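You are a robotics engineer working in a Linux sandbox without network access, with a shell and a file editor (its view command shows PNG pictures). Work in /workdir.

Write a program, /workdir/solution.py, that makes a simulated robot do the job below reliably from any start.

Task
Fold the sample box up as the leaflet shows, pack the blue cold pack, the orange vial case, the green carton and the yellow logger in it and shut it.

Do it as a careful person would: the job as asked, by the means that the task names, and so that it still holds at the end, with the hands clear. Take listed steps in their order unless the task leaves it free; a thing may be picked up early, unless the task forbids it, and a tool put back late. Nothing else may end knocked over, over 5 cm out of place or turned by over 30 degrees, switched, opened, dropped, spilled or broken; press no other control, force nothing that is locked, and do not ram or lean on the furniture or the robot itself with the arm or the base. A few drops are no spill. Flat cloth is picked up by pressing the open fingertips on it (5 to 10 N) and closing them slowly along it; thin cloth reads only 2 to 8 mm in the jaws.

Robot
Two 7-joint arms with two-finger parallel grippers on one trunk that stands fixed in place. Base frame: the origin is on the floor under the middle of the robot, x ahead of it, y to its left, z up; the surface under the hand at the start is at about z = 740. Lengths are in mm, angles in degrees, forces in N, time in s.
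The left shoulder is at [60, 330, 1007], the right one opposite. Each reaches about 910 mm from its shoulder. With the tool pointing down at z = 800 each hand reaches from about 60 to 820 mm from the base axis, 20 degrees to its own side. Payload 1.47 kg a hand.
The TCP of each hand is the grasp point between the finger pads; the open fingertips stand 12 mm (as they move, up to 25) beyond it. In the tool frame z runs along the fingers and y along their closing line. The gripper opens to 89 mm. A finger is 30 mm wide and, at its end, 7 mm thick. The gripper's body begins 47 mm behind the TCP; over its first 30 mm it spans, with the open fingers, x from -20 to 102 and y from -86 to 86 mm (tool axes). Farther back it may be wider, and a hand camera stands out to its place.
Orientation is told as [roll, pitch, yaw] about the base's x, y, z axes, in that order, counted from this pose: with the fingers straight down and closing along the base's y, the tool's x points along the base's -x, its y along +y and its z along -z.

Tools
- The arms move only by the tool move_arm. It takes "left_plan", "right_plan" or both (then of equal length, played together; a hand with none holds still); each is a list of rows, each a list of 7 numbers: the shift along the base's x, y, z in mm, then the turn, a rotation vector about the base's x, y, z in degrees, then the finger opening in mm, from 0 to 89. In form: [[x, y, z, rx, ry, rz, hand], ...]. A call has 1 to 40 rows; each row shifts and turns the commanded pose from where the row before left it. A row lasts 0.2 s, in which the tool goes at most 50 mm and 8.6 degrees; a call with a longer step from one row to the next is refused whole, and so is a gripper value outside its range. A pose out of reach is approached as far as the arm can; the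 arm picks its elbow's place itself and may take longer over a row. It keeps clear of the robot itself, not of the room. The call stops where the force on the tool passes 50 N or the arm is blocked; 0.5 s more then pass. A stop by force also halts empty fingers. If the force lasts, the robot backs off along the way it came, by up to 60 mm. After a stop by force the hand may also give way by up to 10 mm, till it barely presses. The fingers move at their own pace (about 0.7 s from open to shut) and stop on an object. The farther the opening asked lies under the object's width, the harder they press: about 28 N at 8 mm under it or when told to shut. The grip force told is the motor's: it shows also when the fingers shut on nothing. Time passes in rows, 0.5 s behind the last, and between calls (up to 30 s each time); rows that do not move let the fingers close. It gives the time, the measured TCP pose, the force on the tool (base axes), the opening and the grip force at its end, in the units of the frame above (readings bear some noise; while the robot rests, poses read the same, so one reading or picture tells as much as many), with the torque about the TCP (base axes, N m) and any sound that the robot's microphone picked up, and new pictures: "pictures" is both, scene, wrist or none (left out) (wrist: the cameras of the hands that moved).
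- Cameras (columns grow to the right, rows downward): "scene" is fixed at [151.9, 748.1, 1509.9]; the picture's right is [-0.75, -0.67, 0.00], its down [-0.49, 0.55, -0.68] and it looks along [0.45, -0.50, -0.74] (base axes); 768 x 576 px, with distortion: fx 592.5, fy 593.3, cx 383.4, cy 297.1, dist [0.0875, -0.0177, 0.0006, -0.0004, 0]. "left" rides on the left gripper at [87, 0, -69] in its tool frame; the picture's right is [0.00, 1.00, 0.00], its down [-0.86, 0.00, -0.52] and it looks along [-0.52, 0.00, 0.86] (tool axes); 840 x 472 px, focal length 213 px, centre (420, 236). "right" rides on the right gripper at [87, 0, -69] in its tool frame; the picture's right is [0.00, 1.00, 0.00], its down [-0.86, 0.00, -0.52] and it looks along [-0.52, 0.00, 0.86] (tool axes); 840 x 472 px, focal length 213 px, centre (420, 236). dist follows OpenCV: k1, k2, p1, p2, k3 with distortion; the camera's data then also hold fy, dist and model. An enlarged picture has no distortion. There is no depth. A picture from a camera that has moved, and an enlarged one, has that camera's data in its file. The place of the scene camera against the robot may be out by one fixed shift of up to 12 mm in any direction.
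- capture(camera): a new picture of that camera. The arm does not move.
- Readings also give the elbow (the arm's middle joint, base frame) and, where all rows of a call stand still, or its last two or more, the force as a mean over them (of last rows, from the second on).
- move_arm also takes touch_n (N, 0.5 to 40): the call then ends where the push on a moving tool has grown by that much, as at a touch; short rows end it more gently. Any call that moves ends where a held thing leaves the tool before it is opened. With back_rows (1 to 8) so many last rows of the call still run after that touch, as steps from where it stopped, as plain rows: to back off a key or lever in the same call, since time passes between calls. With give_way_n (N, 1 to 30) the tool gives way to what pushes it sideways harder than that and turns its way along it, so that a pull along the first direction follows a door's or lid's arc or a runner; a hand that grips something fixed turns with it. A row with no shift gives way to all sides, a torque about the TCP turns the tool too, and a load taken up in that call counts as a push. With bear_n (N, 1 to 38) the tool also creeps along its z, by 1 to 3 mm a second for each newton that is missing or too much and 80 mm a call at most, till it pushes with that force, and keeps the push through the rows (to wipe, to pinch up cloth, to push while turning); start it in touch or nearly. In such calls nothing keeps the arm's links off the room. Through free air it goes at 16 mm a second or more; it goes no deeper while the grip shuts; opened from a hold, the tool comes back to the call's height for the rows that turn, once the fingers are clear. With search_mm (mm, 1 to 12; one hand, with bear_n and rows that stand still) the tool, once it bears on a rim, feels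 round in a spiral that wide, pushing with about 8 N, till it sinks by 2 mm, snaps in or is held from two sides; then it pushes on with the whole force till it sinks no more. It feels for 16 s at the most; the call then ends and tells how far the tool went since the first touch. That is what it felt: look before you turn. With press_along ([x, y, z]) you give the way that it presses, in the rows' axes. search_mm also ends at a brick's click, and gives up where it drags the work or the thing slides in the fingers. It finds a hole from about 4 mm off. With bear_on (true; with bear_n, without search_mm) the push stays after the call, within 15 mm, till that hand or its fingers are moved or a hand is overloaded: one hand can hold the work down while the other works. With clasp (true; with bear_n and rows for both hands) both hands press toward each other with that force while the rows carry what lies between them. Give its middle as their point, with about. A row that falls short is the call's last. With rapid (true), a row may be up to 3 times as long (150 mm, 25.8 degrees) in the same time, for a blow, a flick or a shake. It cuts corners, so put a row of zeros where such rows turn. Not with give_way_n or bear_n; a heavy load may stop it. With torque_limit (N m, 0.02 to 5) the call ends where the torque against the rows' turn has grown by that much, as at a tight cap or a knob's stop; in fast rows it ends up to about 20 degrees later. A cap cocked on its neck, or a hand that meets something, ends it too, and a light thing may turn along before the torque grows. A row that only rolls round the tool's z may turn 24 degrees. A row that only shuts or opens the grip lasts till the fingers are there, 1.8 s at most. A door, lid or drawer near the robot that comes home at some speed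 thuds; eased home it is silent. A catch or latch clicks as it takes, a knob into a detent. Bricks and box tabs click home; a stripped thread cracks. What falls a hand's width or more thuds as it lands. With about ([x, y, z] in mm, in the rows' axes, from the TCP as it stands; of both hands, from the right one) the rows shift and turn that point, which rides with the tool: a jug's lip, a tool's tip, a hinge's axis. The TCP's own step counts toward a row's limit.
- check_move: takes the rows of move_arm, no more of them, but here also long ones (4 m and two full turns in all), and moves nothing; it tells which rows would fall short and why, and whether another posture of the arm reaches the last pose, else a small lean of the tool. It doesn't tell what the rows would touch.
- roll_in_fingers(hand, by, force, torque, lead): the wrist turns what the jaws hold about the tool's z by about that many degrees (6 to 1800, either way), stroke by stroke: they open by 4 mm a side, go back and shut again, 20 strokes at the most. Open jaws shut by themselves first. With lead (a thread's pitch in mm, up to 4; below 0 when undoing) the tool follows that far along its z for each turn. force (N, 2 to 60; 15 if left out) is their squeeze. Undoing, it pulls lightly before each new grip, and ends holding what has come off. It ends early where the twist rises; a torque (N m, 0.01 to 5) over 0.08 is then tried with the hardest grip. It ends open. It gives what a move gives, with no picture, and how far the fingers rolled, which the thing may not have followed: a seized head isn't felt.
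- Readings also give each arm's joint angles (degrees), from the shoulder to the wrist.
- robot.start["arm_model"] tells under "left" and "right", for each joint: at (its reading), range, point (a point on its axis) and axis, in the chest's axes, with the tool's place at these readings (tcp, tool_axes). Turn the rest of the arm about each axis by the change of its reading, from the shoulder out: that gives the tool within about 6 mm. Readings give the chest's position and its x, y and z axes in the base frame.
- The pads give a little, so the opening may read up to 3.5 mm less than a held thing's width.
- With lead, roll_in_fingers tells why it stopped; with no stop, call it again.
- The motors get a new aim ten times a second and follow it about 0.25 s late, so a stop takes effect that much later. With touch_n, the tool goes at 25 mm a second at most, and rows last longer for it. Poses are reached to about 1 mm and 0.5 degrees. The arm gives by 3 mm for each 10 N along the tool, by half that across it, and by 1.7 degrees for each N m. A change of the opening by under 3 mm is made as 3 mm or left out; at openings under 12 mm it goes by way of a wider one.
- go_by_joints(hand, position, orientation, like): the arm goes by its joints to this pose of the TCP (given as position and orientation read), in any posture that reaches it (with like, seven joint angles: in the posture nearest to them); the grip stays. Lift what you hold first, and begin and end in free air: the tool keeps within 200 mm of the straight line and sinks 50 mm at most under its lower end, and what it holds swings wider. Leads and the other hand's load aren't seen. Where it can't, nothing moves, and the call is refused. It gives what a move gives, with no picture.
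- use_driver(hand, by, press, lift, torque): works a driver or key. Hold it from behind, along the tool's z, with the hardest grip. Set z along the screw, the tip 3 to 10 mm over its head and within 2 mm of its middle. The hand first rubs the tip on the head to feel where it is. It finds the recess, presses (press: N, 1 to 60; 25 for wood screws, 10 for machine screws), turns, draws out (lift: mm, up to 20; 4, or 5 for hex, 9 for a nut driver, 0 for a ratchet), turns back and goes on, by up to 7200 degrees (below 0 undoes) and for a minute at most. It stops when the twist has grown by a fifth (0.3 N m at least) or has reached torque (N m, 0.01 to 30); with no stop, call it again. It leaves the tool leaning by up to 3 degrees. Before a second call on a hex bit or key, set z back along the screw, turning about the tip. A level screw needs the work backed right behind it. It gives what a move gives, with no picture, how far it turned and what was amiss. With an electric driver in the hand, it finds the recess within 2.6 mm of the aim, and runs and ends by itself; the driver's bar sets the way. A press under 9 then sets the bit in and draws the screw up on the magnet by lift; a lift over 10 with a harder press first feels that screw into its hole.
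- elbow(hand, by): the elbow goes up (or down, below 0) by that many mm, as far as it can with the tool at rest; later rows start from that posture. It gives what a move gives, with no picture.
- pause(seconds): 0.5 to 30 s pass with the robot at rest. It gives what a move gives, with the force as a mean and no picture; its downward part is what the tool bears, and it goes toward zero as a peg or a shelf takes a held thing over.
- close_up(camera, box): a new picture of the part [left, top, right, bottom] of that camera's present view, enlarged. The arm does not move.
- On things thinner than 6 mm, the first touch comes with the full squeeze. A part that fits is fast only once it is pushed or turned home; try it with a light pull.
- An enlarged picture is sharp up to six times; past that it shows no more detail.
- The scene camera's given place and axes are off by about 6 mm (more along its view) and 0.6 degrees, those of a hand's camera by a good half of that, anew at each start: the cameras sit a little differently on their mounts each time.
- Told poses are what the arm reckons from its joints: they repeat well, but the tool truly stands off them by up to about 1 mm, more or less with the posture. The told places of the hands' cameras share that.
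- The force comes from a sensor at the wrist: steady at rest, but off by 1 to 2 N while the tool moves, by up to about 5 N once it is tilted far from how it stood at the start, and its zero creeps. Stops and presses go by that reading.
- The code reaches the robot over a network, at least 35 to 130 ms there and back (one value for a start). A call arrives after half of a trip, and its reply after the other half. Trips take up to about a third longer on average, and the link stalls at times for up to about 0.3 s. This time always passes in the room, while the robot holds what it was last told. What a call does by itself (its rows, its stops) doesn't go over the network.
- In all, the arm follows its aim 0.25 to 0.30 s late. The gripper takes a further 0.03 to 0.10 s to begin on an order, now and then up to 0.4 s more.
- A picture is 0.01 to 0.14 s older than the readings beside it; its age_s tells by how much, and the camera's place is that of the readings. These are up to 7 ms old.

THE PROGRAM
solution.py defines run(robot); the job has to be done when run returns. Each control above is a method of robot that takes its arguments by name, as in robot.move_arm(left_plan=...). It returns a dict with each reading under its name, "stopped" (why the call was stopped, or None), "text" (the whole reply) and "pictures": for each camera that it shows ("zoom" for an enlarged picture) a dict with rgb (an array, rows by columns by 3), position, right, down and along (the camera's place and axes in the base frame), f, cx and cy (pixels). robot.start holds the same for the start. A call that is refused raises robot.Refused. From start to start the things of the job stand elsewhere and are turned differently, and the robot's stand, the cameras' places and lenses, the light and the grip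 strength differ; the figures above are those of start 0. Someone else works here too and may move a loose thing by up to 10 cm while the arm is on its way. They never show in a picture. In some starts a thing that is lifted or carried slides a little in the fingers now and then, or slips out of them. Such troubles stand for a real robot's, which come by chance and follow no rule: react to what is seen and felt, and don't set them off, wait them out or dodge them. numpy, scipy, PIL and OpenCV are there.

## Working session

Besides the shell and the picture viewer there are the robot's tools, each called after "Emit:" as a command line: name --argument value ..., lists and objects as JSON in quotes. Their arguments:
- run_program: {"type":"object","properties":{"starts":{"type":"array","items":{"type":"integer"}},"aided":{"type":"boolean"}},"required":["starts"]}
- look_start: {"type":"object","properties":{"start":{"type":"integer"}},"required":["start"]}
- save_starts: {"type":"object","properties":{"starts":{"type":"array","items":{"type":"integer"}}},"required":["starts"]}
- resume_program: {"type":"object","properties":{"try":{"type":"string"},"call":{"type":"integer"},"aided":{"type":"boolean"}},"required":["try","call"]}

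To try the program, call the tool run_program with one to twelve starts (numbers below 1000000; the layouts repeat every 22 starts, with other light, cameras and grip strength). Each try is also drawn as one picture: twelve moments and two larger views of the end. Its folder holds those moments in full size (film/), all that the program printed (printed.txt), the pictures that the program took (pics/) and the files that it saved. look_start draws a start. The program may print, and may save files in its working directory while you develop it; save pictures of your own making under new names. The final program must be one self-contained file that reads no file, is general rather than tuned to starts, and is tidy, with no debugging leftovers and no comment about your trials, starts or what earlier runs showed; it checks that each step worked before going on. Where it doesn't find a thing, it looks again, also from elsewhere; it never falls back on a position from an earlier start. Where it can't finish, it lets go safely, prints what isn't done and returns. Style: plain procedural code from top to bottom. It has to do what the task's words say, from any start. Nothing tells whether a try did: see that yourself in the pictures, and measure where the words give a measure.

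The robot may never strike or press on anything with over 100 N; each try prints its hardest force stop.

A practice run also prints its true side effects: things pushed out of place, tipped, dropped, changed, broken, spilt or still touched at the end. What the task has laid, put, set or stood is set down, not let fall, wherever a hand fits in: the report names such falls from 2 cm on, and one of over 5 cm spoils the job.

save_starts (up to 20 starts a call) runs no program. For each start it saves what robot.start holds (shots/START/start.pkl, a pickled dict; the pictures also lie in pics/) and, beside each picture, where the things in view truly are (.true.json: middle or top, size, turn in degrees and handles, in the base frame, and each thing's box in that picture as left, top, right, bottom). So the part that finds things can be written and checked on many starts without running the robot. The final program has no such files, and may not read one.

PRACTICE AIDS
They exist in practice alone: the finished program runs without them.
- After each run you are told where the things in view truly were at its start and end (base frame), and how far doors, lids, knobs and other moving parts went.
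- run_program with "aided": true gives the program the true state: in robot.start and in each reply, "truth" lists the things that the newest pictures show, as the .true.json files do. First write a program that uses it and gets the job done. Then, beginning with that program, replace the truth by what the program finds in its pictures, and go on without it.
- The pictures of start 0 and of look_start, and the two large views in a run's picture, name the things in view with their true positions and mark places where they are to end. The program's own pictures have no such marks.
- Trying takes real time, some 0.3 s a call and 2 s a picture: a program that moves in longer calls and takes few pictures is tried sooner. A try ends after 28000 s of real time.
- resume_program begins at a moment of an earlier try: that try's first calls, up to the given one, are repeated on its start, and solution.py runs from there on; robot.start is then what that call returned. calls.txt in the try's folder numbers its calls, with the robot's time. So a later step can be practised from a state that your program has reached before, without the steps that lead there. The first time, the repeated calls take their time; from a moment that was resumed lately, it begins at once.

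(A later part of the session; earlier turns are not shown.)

```bash
cd /workdir && cat dev/p2_vision.py
```

```text
# ---------------------------------------------------------------- the blank and the things

def blank_panels():
    """name: (parent, a point of the crease, the way out from the crease, outline), all in the flat blank."""
    def strip(v0, half0, v1, half1):
        return [(-half0, v0), (half0, v0), (half1, v1), (-half1, v1)]

    panels = {"base": (None, (0, 0), (0, 1), strip(-81.5, 101.5, 81.5, 101.5)),
              "front wall": ("base", (0, -81.5), (0, -1), strip(-81.5, 103, -134.5, 103)),
              "wall top": ("front wall", (0, -134.5), (0, -1), strip(-134.5, 103, -141.5, 103)),
              "inner wall": ("wall top", (0, -141.5), (0, -1), strip(-141.5, 98.5, -192.5, 95.5)),
              "back wall": ("base", (0, 81.5), (0, 1), strip(81.5, 101.5, 134.5, 101.5)),
              "lid": ("back wall", (0, 134.5), (0, 1), strip(134.5, 97, 288, 97)),
              "flap": ("lid", (0, 288), (0, 1), strip(288, 92, 330, 80))}
    side = np.array([(101.5, -76.5), (154, -76.5), (154, 76.5), (101.5, 76.5)])
    ear = np.array([(104.5, 76.5), (152, 76.5), (152, 116.5), (142, 137.5), (104.5, 137.5)])
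    wing = np.array([(97, 139), (118, 152), (132, 169), (141, 191), (141, 262.5), (97, 279.5)])
    for sign, name in FLANK.items():
        panels[name + " side"] = ("base", (101.5 * sign, 0), (sign, 0), side * [sign, 1])
        panels[name + " wing"] = ("lid", (97 * sign, 0), (sign, 0), wing * [sign, 1])
        for end, which in END.items():
            panels["%s %s ear" % (name, which)] = (name + " side", (0, 78 * end), (0, end), ear * [sign, end])
    return {name: SimpleNamespace(parent=parent, crease=np.array([*crease, 0.0]), axis=np.cross([*out, 0], [0, 0, 1]),
                                  outline=np.c_[outline, np.zeros(len(outline))])
            for name, (parent, crease, out, outline) in panels.items()}


def thing(name, size, place, squeeze, *colours):
    """A thing to be packed at `place` in the tray, gripped by `squeeze` mm under its width.

    Each colour tells from log(red / green) and log(blue / green) which pixels may show it; a second one is for glare.
    """
    return SimpleNamespace(name=name, size=np.array(size, float), place=np.array(place, float), squeeze=squeeze,
                           colours=colours, at=None, packed=False, gripped=0.0, misses=0)


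FLANK, END = {-1: "near", 1: "far"}, {-1: "front", 1: "back"}
PANELS = blank_panels()
THINGS = [thing("blue cold pack", (85, 50, 20), (-41, 30), 7,
                lambda red, blue: (blue - red > 0.33) & (blue > 0.08)),
          thing("orange vial case", (80, 40, 22), (43, -28), 7,
                lambda red, blue: red > 0.22 + 0.3 * abs(blue)),
          thing("green carton", (75, 35, 22), (-42, -31), 4,
                lambda red, blue: (red < -0.36) & (blue < -0.2),
                lambda red, blue: (red < -0.265) & (blue < -0.14)),
          thing("yellow logger", (62, 34, 18), (45, 35), 7,
                lambda red, blue: (red > 0) & (blue < np.minimum(-0.44, -0.16 - 2 * red)))]


def panel_frames(box, folds):
    """Each panel's (rotation, shift) from the flat blank into the base frame."""
    frames = {None: (turn(0, 0, box[2]), np.array([*box[:2], TABLE + 1.5]))}
    for name, part in PANELS.items():
        rotation, shift = frames[part.parent]
        if folds.get(name):
            fold = turn(*(part.axis * folds[name]))
            rotation, shift = rotation @ fold, shift + rotation @ (part.crease - fold @ part.crease)
        frames[name] = rotation, shift
    return frames


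def placed(frame, points):
    return points @ frame[0].T + frame[1]


# ---------------------------------------------------------------- pictures

MAP_CORNER, MAP_SIZE = np.array([100.0, -700.0]), np.array([900, 1500])


def take_view(hand):
    """A new picture of the hand's camera as colour ratios, balanced on the green table.

    The first guess at the balance comes from the grey gripper, till the camera has had a good sight of the table.
    """
    picture = note(state.robot.capture(camera=hand))["pictures"][hand]
    rgb = cv2.GaussianBlur(picture["rgb"].astype(np.float32), (0, 0), 0.7) + 3
    gain = state.gain.get(hand, 130 / np.median(rgb[425:465, 300:540], axis=(0, 1)))
    rgb *= gain
    rgb[390:] = 1
    red, blue, lit = np.log(rgb[..., 0] / rgb[..., 1]), np.log(rgb[..., 2] / rgb[..., 1]), rgb.max(axis=2) > 45
    greenish = lit & (abs(red + 0.19) < 0.11) & (abs(blue + 0.11) < 0.16)
    if greenish.mean() > 0.02:
        red, blue = red - np.median(red[greenish]) - 0.19, blue - np.median(blue[greenish]) - 0.15
    if greenish.mean() > 0.08:
        state.gain.setdefault(hand, gain * 120 * np.exp([-0.19, 0, -0.15]) / np.median(rgb[greenish], axis=0))
    return SimpleNamespace(hand=hand, red=red, blue=blue, lit=lit, tinted=rgb.max(axis=2) > 25, tan=red - 0.5 * blue,
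                           table=lit & (abs(red + 0.19) < 0.09) & (abs(blue + 0.15) < 0.1),
                           white=(rgb[..., 1] > 135) & (abs(red) < 0.1) & (abs(blue) < 0.12),
                           eye=np.array(picture["position"], float), f=picture["f"],
                           axes=np.array([picture[key] for key in ("right", "down", "along")], float),
                           centre=np.array([picture["cx"], picture["cy"]]) - 0.5)


def camera(view):
    """Place and axes of the view's camera, put right by what is known of its mount."""
    mount = state.mount[view.hand]
    return view.eye + mount[:3] @ view.axes, turn(*mount[3:]) @ view.axes


def project(view, points):
    eye, frame = camera(view)
    seen = (points - eye) @ frame.T
    return view.centre + view.f * seen[..., :2] / np.maximum(seen[..., 2:], 1e-3)


def on_plane(view, pixels, height=0.0):
    """Where the pixels' rays meet a level plane that high above the table."""
    eye, frame = camera(view)
    rays = (pixels - view.centre) / view.f @ frame[:2] + frame[2]
    return eye[:2] + rays[..., :2] * (TABLE + height - eye[2]) / np.minimum(rays[..., 2:], -1e-3)


def sample(image, pixels):
    pixels = np.clip(pixels, -9, 9999).astype(np.float32)
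    return cv2.remap(image.astype(np.float32), pixels[..., 0], pixels[..., 1], cv2.INTER_LINEAR)


def outlines(mask):
    return cv2.findContours(mask, cv2.RETR_EXTERNAL, cv2.CHAIN_APPROX_SIMPLE)[0]


def from_above(view, image, cell):
    """The image laid on the table, as a map with x down its rows."""
    x, y = np.mgrid[:MAP_SIZE[0]:cell, :MAP_SIZE[1]:cell] + MAP_CORNER[:, None, None]
    return sample(image, project(view, np.dstack([x, y, np.full_like(x, TABLE)])))


def card_shadow(view, box, folds, cell):
    """Map of the part of the table that the card hides from the camera."""
    eye = camera(view)[0]
    mask = np.zeros(-(-MAP_SIZE // cell), np.uint8)
    frames = panel_frames(box, folds)
    for name, part in PANELS.items():
        rays = placed(frames[name], part.outline) - eye
        spots = eye[:2] + rays[:, :2] * (TABLE + 1.5 - eye[2]) / np.minimum(rays[:, 2:], -20)
        cv2.fillConvexPoly(mask, np.round((spots - MAP_CORNER)[:, ::-1] * 16 / cell).astype(np.int32), 1, shift=4)
    return mask


# ---------------------------------------------------------------- finding the box

def rough_fit(view, starts, scanned=()):
    """Move the model, and swing the scanned panels, till it covers the most card and the least table."""
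    evidence = from_above(view, (view.lit & (view.tan > 0.24)) - 0.3 * (view.lit & (view.tan < 0.12)) - view.table, 3)

    def score(box, folds):
        return cv2.mean(evidence * card_shadow(view, box, folds, 3))[0]

    def climb(box, folds):
        best = score(box, folds)
        for step in (32, 16, 8, 4, 2):
            while True:
                near = [box + step * sign * way for way in np.diag([1, 1, 0.25]) for sign in (1, -1)]
                scores = [score(other, folds) for other in near]
                if max(scores) <= best + 1e-5:
                    break
                best, box = max(scores), near[int(np.argmax(scores))]
        return best, box

    folds = dict(state.folds)
    for _ in range(2 if scanned else 1):
        starts = [max((climb(np.array(start, float), folds) for start in starts), key=lambda found: found[0])[1]]
        for name in scanned:
            was = state.folds[name]
            angles = np.arange(was + 40, -110 if name.endswith(" ear") else was - 41, -4)
            scores = [score(starts[0], {**folds, name: angle}) - 4e-6 * min(40, abs(angle - was)) for angle in angles]
            folds[name] = angles[np.argmax(scores)]
    return starts[0], folds


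def outline_matches(view, box, folds, reach):
    """For points on the model's silhouette, the card's edge within `reach` pixels across it.

    Returns {panel: (points in the flat blank, edge pixels, edge normals)}.
    """
    frames, mask = panel_frames(box, folds), card_shadow(view, box, folds, 1)
    offsets = np.arange(-reach - 3, reach + 3.1, 0.5)
    matches = {}
    for name, part in PANELS.items():
        def pixels(points):
            return project(view, placed(frames[name], points))

        sides = [np.linspace(a, b, 2 + int(np.linalg.norm(b - a) / 4))
                 for a, b in zip(part.outline, np.roll(part.outline, 1, axis=0))]
        points = np.vstack([side[1:-1] for side in sides])
        along = pixels(np.vstack([side[2:] for side in sides])) - pixels(points)
        normals = along[:, ::-1] * [1, -1] / np.maximum(np.linalg.norm(along, axis=1), 1e-9)[:, None]
        for_out = np.sum(normals * (pixels(points) - pixels(0.9 * points + 0.1 * part.outline.mean(axis=0))), axis=1)
        normals *= np.sign(for_out)[:, None]
        points[:, 2] = 1.5 * np.sign(np.sum(normals * (pixels(points + [0, 0, 1]) - pixels(points)), axis=1))
        line = pixels(points)[:, None] + offsets[:, None] * normals[:, None]
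        outside = on_plane(view, pixels(points) + 3 * normals, 1.5) - MAP_CORNER
        tan, lit = sample(view.tan, line), sample(view.lit, line)
        card_ends = (tan[:, :-12] > 0.24) & (tan[:, 12:] < 0.14) & (lit[:, 12:] > 0.9)
        drop = np.maximum(tan[:, 4:-8] - tan[:, 8:-4], 0) * card_ends
        weight = drop ** 4 * (abs(np.arange(drop.shape[1]) - np.argmax(drop, axis=1)[:, None]) <= 3)
        found = (drop.max(axis=1) > 0.1) & (sample(mask, outside[:, None, ::-1])[:, 0] < 0.5)
        if found.any():
            across = weight[found] @ offsets[6:-6] / weight[found].sum(axis=1)
            matches[name] = points[found], pixels(points[found]) + across[:, None] * normals[found], normals[found]
    return matches


def fine_fit(views, box, folds, calibrated=()):
    """Fit place, folds and the mounts of the calibrated hands' cameras to the card's edges.

    Returns the place, the folds and the edges' misses in pixels.
    """
    names = sorted(state.loose)
    prior = np.array([*box, *[folds[name] for name in names], *np.zeros(6 * len(calibrated))])
    slack = np.array([8, 8, 3] + [5] * len(names) + [3, 3, 3, 0.4, 0.4, 0.4] * len(calibrated))

    def unpack(values):
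        state.mount.update(zip(calibrated, values[3 + len(names):].reshape(-1, 6)))
        return values[:3], {**folds, **dict(zip(names, values[3:]))}

    def gaps(values):
        frames = panel_frames(*unpack(values))
        parts = [np.sum((project(view, placed(frames[name], points)) - edge) * normals, axis=1)
                 for view, found in zip(views, matches) for name, (points, edge, normals) in found.items()]
        return np.concatenate([[], *parts])

    def misses(values, soft):
        gap = gaps(values) / soft
        return np.r_[soft * np.sign(gap) * np.sqrt(np.log1p(gap ** 2)), (values - prior) / slack]

    values = prior
    for reach in (10, 6, 3):
        matches = [outline_matches(view, *unpack(values), reach) for view in views]
        values = least_squares(misses, values, args=(reach / 4,), x_scale=slack, max_nfev=15).x
    return *unpack(values), gaps(values)


def misfit(view, box, folds):
    """Areas (mm2) of table seen where the model has card, and of card seen beside the model.

    The things and the brown drawings on the white leaflet are left out.
    """
    def grown(mask, by):
        return cv2.dilate(mask.astype(np.uint8), np.ones((by, by))) > 0

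    things = np.any([colour(view.red, view.blue) for item in THINGS for colour in item.colours], axis=0)
    elsewhere = ~grown(cv2.medianBlur(things.astype(np.uint8), 5), 19)
    leaflet = np.zeros(things.shape, np.uint8)
    for outline in outlines(cv2.medianBlur(view.white.astype(np.uint8), 5)):
        cv2.fillConvexPoly(leaflet, cv2.convexHull(outline), 1)
    shadow = card_shadow(view, box, folds, 3) > 0
    bare, card = (from_above(view, ~grown(~(mask & elsewhere), 5), 3)
                  for mask in (view.table, view.lit & (view.tan > 0.26) & ~grown(leaflet, 15)))
    return 9 * bare[~grown(~shadow, 7)].sum(), 9 * card[grown(shadow, 19) & ~grown(shadow, 7)].sum()


def box_agrees(view, box, folds, gaps):
    return np.sum(abs(gaps) < 1.5) > max(40, 0.6 * len(gaps)) and max(misfit(view, box, folds)) < 500


def see_box(hand, scanned=()):
    """Bring the model up to date with one picture; tells whether the two agree."""
    view = take_view(hand)
    nearby = [state.box + [*(60 * unit(way)), spin] for way in range(0, 360, 90) for spin in (-15, 15)]
    for starts, swung in (([state.box], scanned), ([state.box], sorted(state.loose)), (nearby, scanned)):
        guess = rough_fit(view, starts, swung)
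        box, folds, gaps = fine_fit([view], *guess)
        if box_agrees(view, box, folds, gaps):
            state.box = box
            state.folds.update({name: folds[name] for name in swung})
            return True
    return False


def look_at_box(hand, *scanned):
    """Find the box and the scanned folds anew: from where the hand is, then from higher up."""
    for _ in range(3):
        if see_box(hand, scanned):
            return
        glide(hand, shifted(measured(hand), z=50))
    raise Failed("the box does not look as it should by now")


def approach(hand, pose, *scanned, height=110.0):
    """Look at the box from above the pose, then go down to where the pose is by that look."""
    was = state.box
    travel(hand, at_least(pose, height), height)
    look_at_box(hand, *scanned)
    travel(hand, carried_along(pose, was, state.box), height)


# ---------------------------------------------------------------- finding the things

def frame_of(at):
    """The axes of a thing lying at (x, y, heading, height of its middle, pitch, roll)."""
    return Rotation.from_euler("ZYX", at[[2, 4, 5]], degrees=True).as_matrix()


def middle_of(at):
    return np.array([at[0], at[1], TABLE + at[3]])


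def corners(item, at, inset=0.0):
    cube = np.mgrid[-0.5:1, -0.5:1, -0.5:1].reshape(3, -1).T * (item.size - 2 * inset)
    return cube @ frame_of(at).T + middle_of(at)


def floor_at(spot):
    """The tray's floor stands above the table by the thickness of the card."""
    return 3.0 * np.all(abs(in_box(spot)) < [100, 80])


def lying_flat(item, spot, angle):
    return np.array([*spot[:2], angle, floor_at(spot) + item.size[2] / 2, 0, 0])


def is_flat(item):
    return item.at is not None and not item.at[4:].any()


def patches(view, item, colour):
    """(place on the table, hull) of each patch of that colour that might be the thing, the biggest first."""
    mask = (colour(view.red, view.blue) & view.tinted).astype(np.uint8)
    mask = cv2.morphologyEx(cv2.medianBlur(mask, 3), cv2.MORPH_CLOSE, np.ones((5, 5)))
    for outline in sorted(outlines(mask), key=cv2.contourArea, reverse=True):
        hull = cv2.convexHull(outline)[:, 0]
        spots = on_plane(view, hull, item.size[2] / 2).astype(np.float32)
        middle = (spots.min(axis=0) + spots.max(axis=0)) / 2
        on_table = cv2.pointPolygonTest(state.top, middle.tolist(), True) > -20
        if on_table and 0.25 < cv2.contourArea(spots) / np.prod(item.size[:2]) < 7:
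            yield middle, hull


def fit_block(item, seen, starts, free):
    """Fit the thing's block to (view, hull) pairs by the first `free` numbers of its place; returns (miss, place)."""
    ways = unit(np.arange(0, 360, 15))
    scales = [(middle_of(starts[0]) - view.eye) @ view.axes[2] / view.f for view, _ in seen]

    def misses(values):
        block = corners(item, np.r_[values[1:], starts[0][free:]], 3)
        gaps = [scale * (np.max(project(view, block) @ ways, axis=0) - np.max(hull @ ways, axis=0))
                for scale, (view, hull) in zip(scales, seen)]
        sunk = max(0.0, TABLE + 1 - block[:, 2].min())
        return np.r_[np.concatenate(gaps) + values[0], values[0] - 2, [sunk] * 4 * (free > 3)]

    fits = [least_squares(misses, [2, *start[:free]], loss="soft_l1", max_nfev=20) for start in starts]
    best = min(fits, key=lambda fit: fit.cost)
    return np.sqrt(np.mean(best.fun ** 2)) + 0.3 * abs(best.x[0] - 2), np.r_[best.x[1:], starts[0][free:]]


def best_fit(fits, most):
    return min((fit for fit in fits if fit[0] < most), key=lambda fit: fit[0], default=(None, None))[1]


def sight(view, item):
    """Where the thing lies, if the view shows it lying flat."""
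    return best_fit([fit_block(item, [(view, hull)], [lying_flat(item, spot, angle) for angle in (0, 60, 120)], 3)
                     for colour in item.colours for spot, hull in patches(view, item, colour)], 2.8)


def views_from(hand, stands):
    """One view from each (x, y, height, yaw), taken only when it is asked for."""
    for x, y, height, yaw in stands:
        travel(hand, tip_pose(np.array([x, y, TABLE + height]), yaw, 89))
        yield take_view(hand)


BLANK_STANDS = [(550, 200, 180, 90), (560, 200, 140, 180), (540, 220, 180, 270)]
THING_STANDS = [(560, -20, 200, -90), (620, -150, 240, -180), (560, -150, 240, -270)]
SPARE_STANDS = [(680, -250, 170, -130), (460, -300, 170, -230), (560, 40, 200, -180), (520, -80, 260, -30)]


def study(item, spot):
    """Make out from three views how the thing at the spot lies, tilted or not; None if it is not there."""
    views = list(views_from("right", [(*(spot + 30 * unit(way) - [32, 0]), 120, -180) for way in (60, 180, 300)]))
    flat = [lying_flat(item, spot, angle) for angle in (0, 60, 120)]
    tilts = [(0, 0), (45, 0), (-45, 0), (0, 45), (0, -45), (0, 90), (85, 0)]
    fits = []
    for colour in item.colours:
        near = [[hull for middle, hull in patches(view, item, colour) if np.linalg.norm(middle - spot) < 70]
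                for view in views]
        seen = [(view, hulls[0]) for view, hulls in zip(views, near) if hulls]
        if len(seen) > 1:
            miss, at = fit_block(item, seen, [start + [0, 0, 0, 15, *tilt] for start in flat for tilt in tilts], 6)
            level = abs(frame_of(at)[2, 2]) > 0.985 and at[3] < flat[0][3] + 9
            fits += [fit_block(item, seen, flat, 3)] + [(miss + 0.6, at)] * (not level)
    return best_fit(fits, 4.0)


def find_thing(item):
    """Search the table and the tray for a patch of the thing's colour that proves to be the thing."""
    for view in views_from("right", THING_STANDS + SPARE_STANDS):
        for spot, _ in [patch for colour in item.colours for patch in patches(view, item, colour)][:2]:
            item.at = study(item, spot)
            if item.at is not None:
                return
    raise Failed("the %s was not found" % item.name)


def map_table(views):
    """Keep a map of where the table is bare, and the outline of the top that the blank lies on."""
    seen = np.max([from_above(view, view.table, 4) for view in views], axis=0) > 0.5
    state.free = cv2.morphologyEx(seen.astype(np.uint8), cv2.MORPH_OPEN, np.ones((5, 5)))
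    blank = cv2.dilate(card_shadow(views[0], state.box, state.folds, 4), np.ones((7, 7)))
    parts = cv2.connectedComponents(state.free | blank)[1]
    cells = np.argwhere(state.free * (parts == parts[blank > 0][0]))
    if len(cells) < 1000:
        raise Failed("the table was not seen")
    state.top = cv2.convexHull((cells * 4 + MAP_CORNER).astype(np.float32))[:, 0]


def survey():
    """See the blank from all sides, which also tells how the cameras sit on their mounts, and find the things."""
    for hand in SIDE:
        unfold_arm(hand, tip_pose(np.array([*PARKING[hand], TABLE + 240]), CAMERA_OUT[hand], 89))
    state.folds = dict.fromkeys(PANELS, 0.0)
    for shift in ([0, 0, 0, 0], [-40, 70, 40, 20], [30, -50, 20, -20]):
        views = list(views_from("left", np.add(BLANK_STANDS, shift)))
        park("left")
        views += views_from("right", np.add(THING_STANDS, shift))
        park("right")
        for view in views[:3]:
            guess = rough_fit(view, [(570, 170, yaw) for yaw in range(-45, 300, 45)])
            box, folds, gaps = fine_fit(views, *guess, calibrated=list(SIDE))
            if all(box_agrees(each, box, folds, gaps) for each in views):
                state.box = np.array([*box[:2], wrap(box[2] - 90) + 90])
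                map_table(views)
                for item in THINGS:
                    item.at = next((at for at in (sight(each, item) for each in views[:2:-1]) if at is not None), None)
                    if item.at is None:
                        find_thing(item)
                return
            state.mount = {hand: np.zeros(6) for hand in SIDE}
    raise Failed("the flat box was not found")
```

```bash
cd /workdir && cat dev/p3_things.py; cat dev/mk.sh dev/clean.sh dev/logs.sh; cat dev/dbg.py; cat dev/res.py; ls
```

```text
# ---------------------------------------------------------------- handling the things

LOW, HIGH = 34.0, 72.0  # heights at which a thing is carried over the other things, and over the tray's walls


def tray_stands():
    return state.folds["front wall"] > 80


def clearance(item, pose):
    """The least gap between the fingers in that pose and the other things or the tray's walls."""
    walls = [((0, -78), (206, 10)), ((0, 81), (206, 10)), ((105, 0), (10, 160)), ((-105, 0), (10, 160))] * tray_stands()
    blocks = [(np.array([*box_point(*middle, 0)[:2], state.box[2], 27.5, 0, 0]), np.array([*size, 55]))
              for middle, size in walls]
    blocks += [(other.at, other.size) for other in THINGS if other is not item]
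    rises = np.arange(0, 64, 3)
    profile = [(0, 0), *zip(np.interp(rises, [0, 11, 45, 52, 63], [7, 13, 14, 22, 45]), rises)]
    points = np.array([(x, side * (pose[6] / 2 + out), tip_length(pose[6]) - up)
                       for x in range(-16, 17, 8) for side in (1, -1) for out, up in profile]) @ axes(pose).T + pose[:3]
    return min(np.max(abs((points - middle_of(at)) @ frame_of(at)) - size / 2, axis=1).min() for at, size in blocks)


def plain_grasp(item):
    """The pose that has a flat thing's sides between the pads.

    A far thing is reached by leaning along it, and turns as the pads close.
    """
    bearing = heading(item.at[:2] - SHOULDER["right"])
    skew = wrap(item.at[2] - bearing, 180)
    for lean in range(0, 48, 3):
        along = bearing + skew - np.clip(skew, -0.5 * lean, 0.5 * lean) * (abs(skew) > 40)
        spot, height = item.at[:2] + 0.15 * lean * unit(along), floor_at(item.at) + 4 + 16 * np.sin(np.radians(lean))
        pose = tip_pose(np.array([*spot, TABLE + height]), along - 180, item.size[1], -lean * unit(along))
        if stretch("right", pose) < REACH:
            return opened(pose, item.size[1] + 13 + 0.7 * abs(along - bearing - skew))
    raise Failed("the %s lies out of reach" % item.name)


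def other_grasps(item):
    """Upright grasps across any of the thing's axes, for one that lies tilted or hemmed in; the best first."""
    frame, bearing = frame_of(item.at), heading(item.at[:2] - SHOULDER["right"])
    found = []
    for axis, shift, depth, spare in product((1, 0, 2), (0, 0.28, -0.28), (7, 1), (13, 6)):
        across, lengthways = heading(frame[:, axis]), int(axis == 0)
        span = np.ptp(corners(item, item.at)[:, :2] @ unit(across))
        if abs(frame[2, axis]) < 0.72 and span < 87:
            tip = middle_of(item.at) + shift * item.size[lengthways] * frame[:, lengthways] - [0, 0, depth]
            tip[2] = max(tip[2], TABLE + floor_at(item.at) + 4)
            yaw = bearing + wrap(across + 90 - bearing, 180) - 180
            pose = opened(tip_pose(tip, yaw, item.size[axis]), min(89, span + spare))
            merit = min(clearance(item, pose), 4) + 0.2 * (pose[6] - span + depth)
            merit -= 4 * abs(shift) + 8 * abs(frame[2, axis]) + (axis != 1)
            found.append((merit, pose, item.size[axis], is_flat(item) and axis == 1 and not shift))
    return [grasp[1:] for grasp in sorted(found, key=lambda grasp: -grasp[0])]


def choose_grasp(item):
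    """The pose, the width between the pads, and whether the thing can be packed as it is then held."""
    if is_flat(item):
        pose = plain_grasp(item)
        if pose[4:6].any() or item.misses % 4 < 2 and clearance(item, pose) > 2:
            return pose, item.size[1], not pose[4:6].any()
    grasps = other_grasps(item)
    if not grasps:
        raise Failed("the %s cannot be grasped as it lies" % item.name)
    return grasps[item.misses % len(grasps)]


def locate(item):
    """Look at the thing from just above, following it if it lies elsewhere by now."""
    for _ in range(4):
        if not is_flat(item):
            break
        was = item.at
        travel("right", opened(shifted(plain_grasp(item), z=78), 89))
        item.at = sight(take_view("right"), item)
        if is_flat(item) and np.linalg.norm(item.at[:2] - was[:2]) < 25 and abs(wrap(item.at[2] - was[2], 180)) < 20:
            return
    find_thing(item)


def holds(item):
    """Tells whether the thing is between the fingers; if not, its place is unknown and the hand is taken clear."""
    held = abs(state.now["right_grip_width"] - item.gripped + 1) < 5 and state.now["right_finger_force"] > 1.5
    state.carried = item if held else None
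    if not held:
        item.at = None
        grip("right", min(89, max(state.now["right_grip_width"], item.gripped + 6)))
        rise("right", 125)
    return held


def take(item, pose, width):
    """Close the fingers on the thing; tells whether they have it."""
    item.gripped = width
    travel("right", at_least(pose, 110))
    glide("right", shifted(pose, z=36 if is_flat(item) and clearance(item, pose) > 8 else 60))
    if not move("right", pose, step=5, touch_n=4):
        grip("right", width - item.squeeze)
    item.misses += 1
    if holds(item):
        item.misses = 0
    return item.misses == 0


def carry(item, *goals):
    """Take the held thing up to each goal's height and then across to it; tells whether it is still held."""
    for index, goal in enumerate(goals):
        here = measured("right")
        stopped = move("right", shifted(here, z=max(0, goal[2] - here[2])), opened(goal, here[6]), step=30)
        if not holds(item):
            return False
        if stopped and "held thing" in stopped:
            return carry(item, *goals[index:])
        if stopped:
            raise Failed("the way of the %s is blocked" % item.name)
    return True


def set_down(item, pose, above=LOW):
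    """Lower the thing to about the pose till it is felt to stand, and let go; tells whether it was held till then."""
    if not carry(item, shifted(pose, z=above)):
        return False
    touch("right", (0, 0, -above - 8), 4, step=3)
    if not holds(item):
        return False
    state.carried = None
    grip("right", min(89, item.gripped + 7))
    here = measured("right")
    clear = shifted(here, *(-40 * axes(here)[:, 2]))
    glide("right", clear, at_least(clear, 110))
    return True


def area_map(points):
    """Map of the table within the hull of the points."""
    spots = np.round((points[:, :2] - MAP_CORNER)[:, ::-1] / 4).astype(np.int32)
    return cv2.fillConvexPoly(np.zeros_like(state.free), cv2.convexHull(spots), 1) > 0


def footprint(item, margin):
    return area_map(corners(item, item.at, inset=-margin))


def swept(places, margin, names=tuple(PANELS)):
    """Map of the table that these panels of the flat blank cover on its way through the places, with a margin."""
    outline = np.vstack([PANELS[name].outline for name in names])
    covered = np.any([area_map(outline @ turn(0, 0, yaw).T + [x, y, 0])
                      for was, now in zip(places, places[1:]) for x, y, yaw in np.linspace(was, now, 16)], axis=0)
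    return cv2.distanceTransform((~covered).astype(np.uint8), cv2.DIST_L2, 5) * 4 <= margin


def free_spot(item, taken):
    """The nearest place within easy reach with room for the thing and the fingers."""
    bare = ((state.free > 0) | footprint(item, 16)) & ~taken
    for other in THINGS:
        if other is not item and not other.packed:
            bare &= ~footprint(other, 4)
    room = cv2.distanceTransform(bare.astype(np.uint8), cv2.DIST_L2, 5) * 4
    cells = np.moveaxis(np.indices(room.shape), 0, -1) * 4 + MAP_CORNER
    room *= abs(np.linalg.norm(cells - SHOULDER["right"], axis=2) - 530) < 150
    if room.max() < 44:
        raise Failed("there is no room to put the %s aside" % item.name)
    spots = cells[room >= min(room.max(), 64)]
    return spots[np.argmin(np.linalg.norm(spots - item.at[:2], axis=1))]


def levelled(item, pose, spot):
    """The pose over the spot that turns a thing, grasped tilted in this pose, as near flat as the hand can lean."""
    x, y, z = frame_of(item.at)[:, 2] @ axes(pose)
    bearing = heading(spot - SHOULDER["right"])
    tilt = np.clip(wrap(heading([-z, -x]) + 15, 180) - 15, -42, 25)
    lean = 42 * unit(bearing - 90) if abs(y) > 0.7 else tilt * unit(bearing)
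    return np.array([*spot, pose[2], bearing - 180, *lean, pose[6]])


def lay_aside(item, taken):
    """Lay the held thing flat on a free spot. Over walls it goes high enough to swing down in the fingers."""
    start, spot = measured("right"), free_spot(item, taken)
    block = corners(item, item.at) - start[:3]
    over = shifted(start, *(spot - item.at[:2]), LOW)
    goal = over.copy() if is_flat(item) else levelled(item, start, spot)
    goal[2] = TABLE - (block @ axes(start) @ axes(goal).T)[:, 2].min()
    high = tray_stands() or not is_flat(item)
    if high:
        over = at_least(over, 82 + np.linalg.norm(block, axis=1).max())
    if carry(item, over) and set_down(item, goal, HIGH if high else LOW):
        state.free |= footprint(item, 16) & area_map(state.top) & ~taken
        item.at = lying_flat(item, spot, item.at[2]) if is_flat(item) else None


def put_aside(item, taken):
    """Move the thing to a free spot, if it lies in the way or cannot be packed from where it is."""
    def awkward():
        return not is_flat(item) or (taken & footprint(item, 0)).any() or not choose_grasp(item)[2]

    for _ in range(10):
        if awkward():
            locate(item)
        if not awkward():
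            return
        if take(item, *choose_grasp(item)[:2]):
            lay_aside(item, taken)
    raise Failed("the %s could not be put aside" % item.name)


def slide_in_fingers(item):
    """How far the thing, held high over the tray, has slid toward the hand's camera, as its near end shows."""
    view, pose = take_view("right"), measured("right")
    masks = [cv2.medianBlur((colour(view.red, view.blue) & view.tinted).astype(np.uint8), 5) for colour in item.colours]
    ends = [((on_plane(view, outline[:, 0], HIGH) - pose[:2]) @ axes(pose)[:2, 0]).max()
            for mask in masks for outline in outlines(mask) if cv2.contourArea(outline) > 2500]
    return np.clip(min(ends) + 1.5 - item.size[0] / 2, -15, 15) if ends else 0.0


def bring_in(item):
    """Carry the held thing to the tray and endways over its front wall, then turn it and set it down in its place."""
    def pose(u, v, height, yaw):
        return box_pose((u, v, height + 4), yaw, item.size[1])

    start, lane = measured("right"), 0.6 * item.place[0]
    endways = -90 if start[3] > -180 else -270
    off_wall = shifted(start, *(box_axes() @ [0, min(0, -145 - in_box(start)[1]), LOW]))
    way = [] if floor_at(item.at) else [off_wall, pose(lane, -145, LOW, endways)]
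    if not carry(item, *way, pose(lane, 0, HIGH, endways)):
        return False
    goal = pose(item.place[0] - slide_in_fingers(item), item.place[1], 3, -180)
    if not (carry(item, pose(lane, 0, LOW + 3, endways)) and set_down(item, goal)):
        return False
    item.at = lying_flat(item, goal, state.box[2])
    return True


def look_at_tray():
    travel("right", box_pose((0, -15, 140), -180, 89))
    look_at_box("right", *state.loose & {"back wall"})


def lies_well(item):
    """Flat in its place, and clear of where the lid's wings and flap come down."""
    inside = np.all(abs(in_box(corners(item, item.at)) - [0, 2]) < [88, 64])
    return is_flat(item) and inside and np.linalg.norm(in_box(item.at) - item.place) < 9


def pack(item):
    """Set the thing down in its place in the tray, anew if it slips or is seen to lie badly."""
    for _ in range(12):
        if not item.packed:
            look_at_tray()
        locate(item)
        if item.packed and lies_well(item):
            return
        item.packed = False
        pose, width, ready = choose_grasp(item)
        if not take(item, pose, width):
            continue
        if ready:
            item.packed = bring_in(item)
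        else:
            lay_aside(item, swept([state.box, state.box], 30, ("base", "flap")))
    raise Failed("the %s could not be packed" % item.name)
cd /workdir; cat dev/p1_core.py $(ls dev/p[2-9]_*.py 2>/dev/null) dev/dbg.py dev/e.py > solution.py; python3 -m py_compile solution.py; rm -rf __pycache__
cd /workdir; cat dev/p1_core.py dev/p[2-6]_*.py > solution.py; python3 -m py_compile solution.py; rm -rf __pycache__; wc -l solution.py
# sh dev/logs.sh RUN [pattern to keep]: condensed logs of all starts of a run
for d in /workdir/runs/$1*; do echo "--- $(basename $d)"; grep -v "held thing left\|FAR" $d/log.txt | grep -E "${2:-.}" | sed -e 's/  */ /g' -e 's/(the readings.*//' -e 's/; the commanded.*//' | cut -c1-170; grep -v '^truly' $d/printed.txt | tail -n 3 | cut -c1-200; done


# ================================================================ DEV ONLY
import json, pickle, time, traceback, sys
np.set_printoptions(precision=1, suppress=True, linewidth=200)
LOG = open('log.txt', 'w')
def log(*a): print(*a, file=LOG, flush=True)
TR = {}
NC = [0]
SAVED = open('looks.pkl', 'wb')
STATES = open('states.pkl', 'wb')
_note = note
def note(reply):
    NC[0] += 1
    for t in reply.get('truth', []) or []: TR[t['name']] = t
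    for l in reply.get('text', '').split('\n'):
        if any(w in l.lower() for w in ('click', 'thud', 'sound', 'crack')): log('    SOUND', NC[0] - 1, l[:100])
    st = reply.get('stopped')
    if st and 'changed' not in st: log('    STOP', NC[0] - 1, st[:140])
    extra = [l for l in reply.get('text', '').split('\n') if not re.match(r'(left|right|chest)[_ ](pos|ori|ft_|tor|grip|fing|joint|elbow|axes|mean|still)|t: |taken|stop|heard|$', l)]
    if extra and NC[0] > 1 and 'stopped' in reply and not st: log('    TEXT', NC[0] - 1, ' | '.join(extra)[:200])
    return _note(reply)
_move = move
def move(hand, *poses, **k):
    far = max([stretch(hand, p) for p in poses], default=0)
    if far > 716: log(f'    FAR {NC[0]} {hand} {far:.0f}', [x.name for x in traceback.extract_stack()[-4:-1]])
    r = _move(hand, *poses, **k)
    f = sys._getframe(1); on = f.f_code.co_name == 'press_on' and f.f_locals['by'] == 2.5
    if on: f = f.f_back
    if f.f_code.co_name == 'pry' and k.get('still') == 3 and (k.get('step') is None or len(poses) > 1 or on):
        L = f.f_locals; part = L['part']; t = tipb(hand, -part.inward); F = L['free'] - force(hand)
        log(f"    pry{L['attempt']} {short(part.name)} #{NC[0]-1} out{(part.crease - t[:2]) @ part.inward:.1f} z{t[2]:.1f} push{F @ L['inward']:.1f} up{F[2]:.1f}", [f"{x['now']:.0f}" for n, x in fresh().items() if n == tname(part.name)])
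    if VERBOSE and (k.get('bear_on') or f.f_code.co_name == 'pry' and k.get('still') == 3):
        h = hand if k.get('bear_on') else OTHER[hand]
        log(f"      {f.f_code.co_name} holder tip{tipb(h)} F{box_axes().T @ force(h)} g{state.now[h + '_grip_width']:.0f}")
    return r
VERBOSE = False
def short(n): return n.replace('sample box ', '').replace('left ', 'N').replace('right ', 'F').replace('near ', 'N').replace('far ', 'F').replace('back ', 'b').replace('front ', 'f').replace('lid ', '').replace(' wall', '').replace('side', 'S').replace('wing', 'W').replace('ear', 'E').replace('wall', '')
def tname(n): return 'sample box ' + n.replace('near ', 'left ').replace('far ', 'right ').replace('wing', 'lid wing').replace('flap', 'lid flap')
def fresh(): return {t['name']: t for t in state.now.get('truth', []) or []}
def tbox():
    b = TR['sample box']; yaw = b['yaw']
    ax = [t['axis'] for n, t in fresh().items() if n.endswith(('back wall', 'front wall', 'left side', 'right side'))]
    if ax: yaw += np.mean([wrap(heading(a) - yaw, 90) for a in ax]) * 0.7
    return np.array([*b['centre'][:2], yaw])
def tipb(h, finger=None):
    p = measured(h); p[6] = state.now[h + '_grip_width']; R = axes(p)
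    a = 0 if finger is None else np.sign(R[:2, 1] @ (box_axes()[:2, :2] @ finger)) * p[6] / 2
    return box_axes().T @ (p[:3] + R @ [0, a, tip_length(p[6])] - box_point(0, 0, 0))
def angles(): return ' '.join(f"{short(n)}{t['now']:.0f}" for n, t in sorted(TR.items()) if 'now' in t and abs(t['now']) > 0.6)
def show(tag, h=None, finger=None, J=False):
    s = ''
    if h: s = f"{h[0]} tip{tipb(h, finger)} F{box_axes().T @ force(h)} g{state.now[h+'_grip_width']:.0f}" + (str(np.array(state.now[h + '_joint angles']).round().astype(int)) if J else '')
    log(f"#{NC[0]-1} t{state.now['t']:.0f}", tag, s, angles())
def snap(cam): return take_view(cam)
_take_view = take_view
def take_view(hand):
    v = _take_view(hand)
    pickle.dump(dict(call=NC[0] - 1, hand=hand, truth=fresh(), box=state.box, folds=dict(state.folds), loose=set(state.loose), mount=dict(state.mount), top=state.top, aim={h: a.copy() for h, a in state.aim.items()}, things=[(t.at, t.packed) for t in THINGS]), SAVED); SAVED.flush()
    return v
_box_agrees = box_agrees; LASTBAD = [0]
def box_agrees(view, box, folds, gaps):
    ok = _box_agrees(view, box, folds, gaps)
    if state.box is not None and not (not ok and LASTBAD[0] == NC[0]):
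        if not ok: LASTBAD[0] = NC[0]
        e = ''
        if 'sample box' in fresh():
            d = box - tbox(); d[2] = wrap(d[2]); e = f"err{d}"
        e += ' ' + ' '.join(f"{short(n)}{folds[n]:.0f}" + (f"/{fresh()[tname(n)]['now']:.0f}" if tname(n) in fresh() else '') for n in sorted(state.loose))
        log(f"  look#{NC[0]-1} {view.hand[0]} {'ok' if ok else 'BAD'} n{np.sum(abs(gaps) < 1.5)}/{len(gaps)} a{np.round(misfit(view, box, folds)).astype(int)} {e}")
    return ok
def tr_item(item, at):
    t = fresh().get(item.name)
    if t is None: return ''
    e = '' if at is None else f"err{np.r_[at[:2] - t['centre'][:2], wrap(at[2] - t['yaw'] - 90 * (item.name[0] == 'y'), 180), at[3] + 740 - t['centre'][2]]}"
    return e + f" true uv{in_box(np.array(t['centre'])).round()} z{t['foot_top_z'][0] - 740:.0f}..{t['foot_top_z'][1] - 740:.0f} tilt{t['tilt']}"
_sight = sight
def sight(view, item):
    at = _sight(view, item)
    if state.folds.get('front wall') or at is None or view.eye[2] < TABLE + 215:
        log(f"  sight#{NC[0]-1} {item.name[0]}", at if at is None else at[:3], tr_item(item, at))
    return at
_best = best_fit; FITS = []
def best_fit(fits, most):
    FITS[:] = [round(f[0], 1) for f in fits]; return _best(fits, most)
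_study = study
def study(item, spot):
    at = _study(item, spot)
    log(f"  study#{NC[0]-1} {item.name[0]}", at if at is None else np.r_[in_box(at), at[2:]].round(), np.array(FITS), tr_item(item, at))
    return at
_take = take
def take(item, pose, width):
    if not is_flat(item) or abs(pose[6] - width - 13) > .1 or width != item.size[1] or clearance(item, pose) < 8:
        log(f"  take#{NC[0]-1} {item.name[0]} w{width:.0f} g{pose[6]:.0f} uv{in_box(pose)} tipz{pose[2] - 740 - tip_length(width):.0f} yaw{pose[3]:.0f} lean{pose[4:6]} clear{clearance(item, pose):.1f}")
    return _take(item, pose, width)
SC = []
def zoom(P=(0, 0, 20), r=130):
    if not SC: SC.append(state.robot.start['pictures'].get('scene') or note(state.robot.capture(camera='scene'))['pictures']['scene'])
    c = SC[0]; d = box_point(*P) - np.array(c['position']); z = d @ c['along']
    x = c['cx'] + c['f'] * (d @ c['right']) / z; y = c['cy'] + c['f'] * (d @ c['down']) / z; w = r * c['f'] / z
    note(state.robot.close_up(camera='scene', box=[int(max(0, x - w * 4 / 3)), int(max(0, y - w)), int(min(768, x + w * 4 / 3)), int(min(576, y + w))]))
def traced(name, hand=None):
    f = globals()[name]
    def g(*a, **k):
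        r = f(*a, **k)
        h = hand or next((x for x in a if isinstance(x, str) and x in SIDE), None)
        show(name + ' ' + ' '.join(short(x.name) for x in a if hasattr(x, 'name')), h)
        return r
    globals()[name] = g
for _n in ('pry', 'push_up', 'hold'): traced(_n)
for _n in ('roll_inner_wall',): traced(_n, 'right')
_holds = holds
def holds(item):
    w, f = state.now['right_grip_width'], state.now['right_finger_force']; t = tipb('right')
    ok = _holds(item)
    if not ok: log(f"  LOST {item.name[0]} #{NC[0]-1} in {sys._getframe(1).f_code.co_name} w{w:.1f} f{f:.1f} tip{t}")
    return ok
_slide = slide_in_fingers
def slide_in_fingers(item):
    r = _slide(item); t = fresh().get(item.name)
    log(f"  slid {item.name[0]} {r:.1f}", t and f"true{(t['centre'][:2] - measured('right')[:2]) @ axes(measured('right'))[:2, 0]:.1f} z{t['foot_top_z'][0] - 740:.0f} tilt{t['tilt']}")
    return r
_well = lies_well
def lies_well(item):
    ok = _well(item)
    log(f"  {'well' if ok else 'ASKEW'} {item.name[0]} off{in_box(item.at) - item.place} yaw{wrap(item.at[2] - state.box[2], 180):.1f}")
    return ok
def stepped(i, name, f):
    def g():
        keep = {k: v for k, v in vars(state).items() if k not in ('robot', 'now', 'carried')}
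        pickle.dump(dict(step=i, call=NC[0] - 1, state=keep, things=[(t.at, t.packed) for t in THINGS], TR=TR), STATES); STATES.flush()
        t0 = time.time()
        try: f()
        except Exception as e:
            log('FAILED', ' < '.join(f"{x.name}:{x.lineno}" for x in traceback.extract_tb(e.__traceback__)[::-1] if x.name != 'g'), e); raise
        log(f"#{NC[0]-1} t{state.now['t']:.0f} == {i} box{state.box}", angles() if i in (2, 5, 6, 8) else '')
    return g
STEPS[:] = [(n, stepped(i, n, f)) for i, (n, f) in enumerate(STEPS)]
# python3 dev/res.py RUN STEP [LOOKCALL]: build a solution.py that resumes at that step (or, at a look, runs experiment() of dev/x.py, then the steps after STEP)
import sys,glob,pickle,subprocess,zlib
d=sorted(glob.glob(f'/workdir/runs/{sys.argv[1]}*'))[-1]; f=open(d+'/states.pkl','rb')
while True:
    h=pickle.load(f)
    if h['step']==int(sys.argv[2]): break
extra=''
if len(sys.argv)>3 and sys.argv[3]!='x':
    f=open(d+'/looks.pkl','rb')
    while True:
        l=pickle.load(f)
        if l['call']==int(sys.argv[3]): break
    h['state'].update({k:l[k] for k in('box','folds','loose','mount','aim') if k in l}); h['things']=l.get('things',h['things']); h['call']=l['call']; h['TR'].update(l['truth'])
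if len(sys.argv)>3:
    extra=open('/workdir/dev/x.py').read()+f"\nSTEPS[{h['step']}] = ('experiment', stepped({h['step']}, 'experiment', experiment))\n"
subprocess.run(['sh','/workdir/dev/mk.sh'])
s=open('/workdir/solution.py').read().replace("bytes.fromhex(RESUME)","__import__('zlib').decompress(bytes.fromhex(%r))"%zlib.compress(pickle.dumps(h)).hex())
open('/workdir/solution.py','w').write(s+extra); print(d.split('/')[-1],'call',h['call'])
dev
pics
runs
shots
solution.py
start0
tmp
```

```bash
cd /workdir && cat dev/e.py && sh dev/mk.sh; ls runs | tail -8
```

```text
_run = run
def run(robot):
    if robot.start['t'] < 1: return _run(robot)
    import os
    here = pickle.loads(bytes.fromhex(RESUME))
    vars(state).update(here['state']); TR.update(here['TR']); NC[0] = here['call']
    for t, (at, packed) in zip(THINGS, here['things']): t.at, t.packed = at if at is None or len(at) == 6 else lying_flat(t, at, at[2]), packed
    del STEPS[:here['step']]
    _run(robot)
081_start136
081_start137
081_start138
081_start139
081_start159
081_start161
082_start135
083_start135
```

Emit:
run_program --starts '[135,138]' --aided true

```text
start 135: the program ran to its end; ended at 702 s after 341 calls; force stops 0; side effects: none; picture: runs/084_start135/film.png
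truly, at the start (base frame, mm): sample box middle [503.0, 209.0, 741.0], turned 8.0 degrees; blue cold pack middle [540.0, -72.0, 750.0], turned -56.0 degrees; sample box inside top [503.0, 210.0, 743.0], turned 8.0 degrees; orange vial case middle [736.0, -145.0, 751.0], turned 52.0 degrees; green carton middle [419.0, -120.0, 751.0], turned 38.0 degrees; yellow logger middle [466.0, -248.0, 749.0], turned 24.0 degrees; sample box left side middle [376.0, 190.0, 741.0], turned to 0.0 degrees (shut 90.0, open 0.0); sample box left front ear middle [392.0, 84.0, 741.0], turned to -0.0 degrees (shut 90.0, open 0.0); sample box front wall middle [519.0, 102.0, 741.0], turned to -0.0 degrees (shut 90.0, open 0.0); sample box left back ear middle [360.0, 296.0, 741.0], turned to 0.0 degrees (shut 90.0, open 0.0); sample box back wall middle [487.0, 316.0, 741.0], turned to -0.0 degrees (shut 90.0, open 0.0); sample box wall top middle [523.0, 72.0, 741.0], turned to -0.0 degrees (shut 90.0, open 0.0); sample box inner wall middle [527.0, 43.0, 741.0], turned to -0.0 degrees (shut 90.0, open 0.0); sample box right side middle [630.0, 228.0, 741.0], turned to 0.0 degrees (shut 90.0, open 0.0); sample box right front ear middle [645.0, 121.0, 741.0], turned to -0.0 degrees (shut 90.0, open 0.0); sample box left lid wing middle [355.0, 404.0, 741.0], turned to 0.0 degrees (shut 90.0, open 0.0)
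truly, at the end (base frame, mm): sample box middle [520.0, 97.0, 741.0], turned 0.0 degrees; sample box inside top [520.0, 99.0, 743.0], turned 0.0 degrees; orange vial case middle [564.0, 69.0, 754.0], turned -1.0 degrees; sample box wall top middle [520.0, 19.0, 794.0], turned to 92.5 degrees (shut 90.0, open 0.0); sample box front wall middle [520.0, 16.0, 768.0], turned to 89.5 degrees (shut 90.0, open 0.0); sample box inner wall middle [520.0, 23.0, 768.0], turned to 86.7 degrees (shut 90.0, open 0.0); sample box lid flap middle [520.0, 27.0, 771.0], turned to 87.0 degrees (shut 90.0, open 0.0); sample box right front ear middle [592.0, 19.0, 768.0], turned to 89.6 degrees (shut 90.0, open 0.0); sample box lid middle [520.0, 104.0, 794.0], turned to 92.8 degrees (shut 90.0, open 0.0); sample box left lid wing middle [427.0, 102.0, 774.0], turned to 99.6 degrees (shut 90.0, open 0.0); sample box left side middle [419.0, 98.0, 768.0], turned to 90.2 degrees (shut 90.0, open 0.0); sample box right lid wing middle [615.0, 101.0, 774.0], turned to 95.6 degrees (shut 90.0, open 0.0); sample box right side middle [622.0, 97.0, 768.0], turned to 89.9 degrees (shut 90.0, open 0.0); sample box left back ear middle [448.0, 176.0, 768.0], turned to 89.5 degrees (shut 90.0, open 0.0); sample box back wall middle [521.0, 180.0, 768.0], turned to 87.7 degrees (shut 90.0, open 0.0); sample box right back ear middle [593.0, 176.0, 768.0], turned to 89.5 degrees (shut 90.0, open 0.0)
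truly, parts that move: sample box left side turns from 90 (shut) to 0 (open) degrees: 0 at the start, 0 to 155.5 on the way, 90.2 at the end; sample box left front ear turns from 90 (shut) to 0 (open) degrees: -0 at the start, -61.1 to 157.6 on the way, 89.6 at the end; sample box front wall turns from 90 (shut) to 0 (open) degrees: -0 at the start, -0 to 90.6 on the way, 89.5 at the end; sample box left back ear turns from 90 (shut) to 0 (open) degrees: 0 at the start, -61.1 to 158.6 on the way, 89.5 at the end; sample box back wall turns from 90 (shut) to 0 (open) degrees: -0 at the start, -0.3 to 90.5 on the way, 87.7 at the end; sample box wall top turns from 90 (shut) to 0 (open) degrees: -0 at the start, -0 to 98.3 on the way, 92.5 at the end; sample box inner wall turns from 90 (shut) to 0 (open) degrees: -0 at the start, -0 to 108.9 on the way, 86.7 at the end; sample box right side turns from 90 (shut) to 0 (open) degrees: 0 at the start, 0 to 145.3 on the way, 89.9 at the end
The box is folded, packed and shut.

start 138: the program ran to its end; ended at 416 s after 208 calls; force stops 1, the hardest at 90 N; side effects: none; picture: runs/084_start138/film.png
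truly, at the start (base frame, mm): sample box middle [602.0, 100.0, 741.0], turned -9.0 degrees; blue cold pack middle [828.0, -143.0, 750.0], turned 28.0 degrees; sample box inside top [602.0, 102.0, 743.0], turned -9.0 degrees; orange vial case middle [685.0, -290.0, 751.0], turned -59.0 degrees; green carton middle [605.0, -155.0, 751.0], turned -139.0 degrees; yellow logger middle [840.0, -252.0, 749.0], turned 118.0 degrees; sample box left side middle [475.0, 119.0, 741.0], turned to 0.0 degrees (shut 90.0, open 0.0); sample box left back ear middle [491.0, 226.0, 741.0], turned to 0.0 degrees (shut 90.0, open 0.0); sample box left front ear middle [459.0, 13.0, 741.0], turned to -0.0 degrees (shut 90.0, open 0.0); sample box back wall middle [618.0, 207.0, 741.0], turned to -0.0 degrees (shut 90.0, open 0.0); sample box front wall middle [585.0, -7.0, 741.0], turned to -0.0 degrees (shut 90.0, open 0.0); sample box inner wall middle [576.0, -66.0, 741.0], turned to -0.0 degrees (shut 90.0, open 0.0); sample box left lid wing middle [518.0, 330.0, 741.0], turned to 0.0 degrees (shut 90.0, open 0.0); sample box wall top middle [581.0, -37.0, 741.0], turned to -0.0 degrees (shut 90.0, open 0.0); sample box lid middle [634.0, 309.0, 741.0], turned to 0.0 degrees (shut 90.0, open 0.0); sample box right side middle [728.0, 80.0, 741.0], turned to 0.0 degrees (shut 90.0, open 0.0)
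truly, at the end (base frame, mm): sample box middle [496.0, 100.0, 742.0], turned -19.0 degrees; sample box inside top [496.0, 102.0, 743.0], turned -19.0 degrees; green carton middle [605.0, -155.0, 751.0], turned -139.0 degrees; yellow logger middle [722.0, -187.0, 749.0], turned 119.0 degrees; sample box right back ear middle [589.0, 151.0, 768.0], turned to 90.5 degrees (shut 90.0, open 0.0); sample box lid middle [563.0, 300.0, 741.0], turned to -0.0 degrees (shut 90.0, open 0.0); sample box back wall middle [530.0, 203.0, 742.0], turned to -0.0 degrees (shut 90.0, open 0.0); sample box right lid wing middle [676.0, 266.0, 742.0], turned to 1.2 degrees (shut 90.0, open 0.0); sample box left back ear middle [452.0, 196.0, 768.0], turned to 91.6 degrees (shut 90.0, open 0.0); sample box left lid wing middle [476.0, 333.0, 762.0], turned to 100.0 degrees (shut 90.0, open 0.0); sample box lid flap middle [595.0, 394.0, 742.0], turned to 0.8 degrees (shut 90.0, open 0.0); sample box right side middle [592.0, 68.0, 768.0], turned to 89.3 degrees (shut 90.0, open 0.0); sample box left side middle [400.0, 132.0, 768.0], turned to 90.2 degrees (shut 90.0, open 0.0); sample box wall top middle [471.0, 26.0, 795.0], turned to 90.2 degrees (shut 90.0, open 0.0); sample box inner wall middle [472.0, 29.0, 768.0], turned to 89.1 degrees (shut 90.0, open 0.0); sample box front wall middle [470.0, 23.0, 768.0], turned to 89.5 degrees (shut 90.0, open 0.0)
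truly, parts that move: sample box left side turns from 90 (shut) to 0 (open) degrees: 0 at the start, 0 to 157.1 on the way, 90.2 at the end; sample box left back ear turns from 90 (shut) to 0 (open) degrees: 0 at the start, -66.1 to 158.7 on the way, 91.6 at the end; sample box left front ear turns from 90 (shut) to 0 (open) degrees: -0 at the start, -66.1 to 159.3 on the way, 89.6 at the end; sample box back wall turns from 90 (shut) to 0 (open) degrees: -0 at the start, -0.3 to 0.2 on the way, -0 at the end; sample box front wall turns from 90 (shut) to 0 (open) degrees: -0 at the start, -0 to 90.6 on the way, 89.5 at the end; sample box inner wall turns from 90 (shut) to 0 (open) degrees: -0 at the start, -0 to 109 on the way, 89.1 at the end; sample box left lid wing turns from 90 (shut) to 0 (open) degrees: 0 at the start, -1.4 to 167.8 on the way, 100 at the end; sample box wall top turns from 90 (shut) to 0 (open) degrees: -0 at the start, -0 to 98.3 on the way, 90.2 at the end
Stopped: the left arm was stopped on its way. Not done: fold the lid's wings and flap; raise the back wall; pack the things; shut the lid.
```

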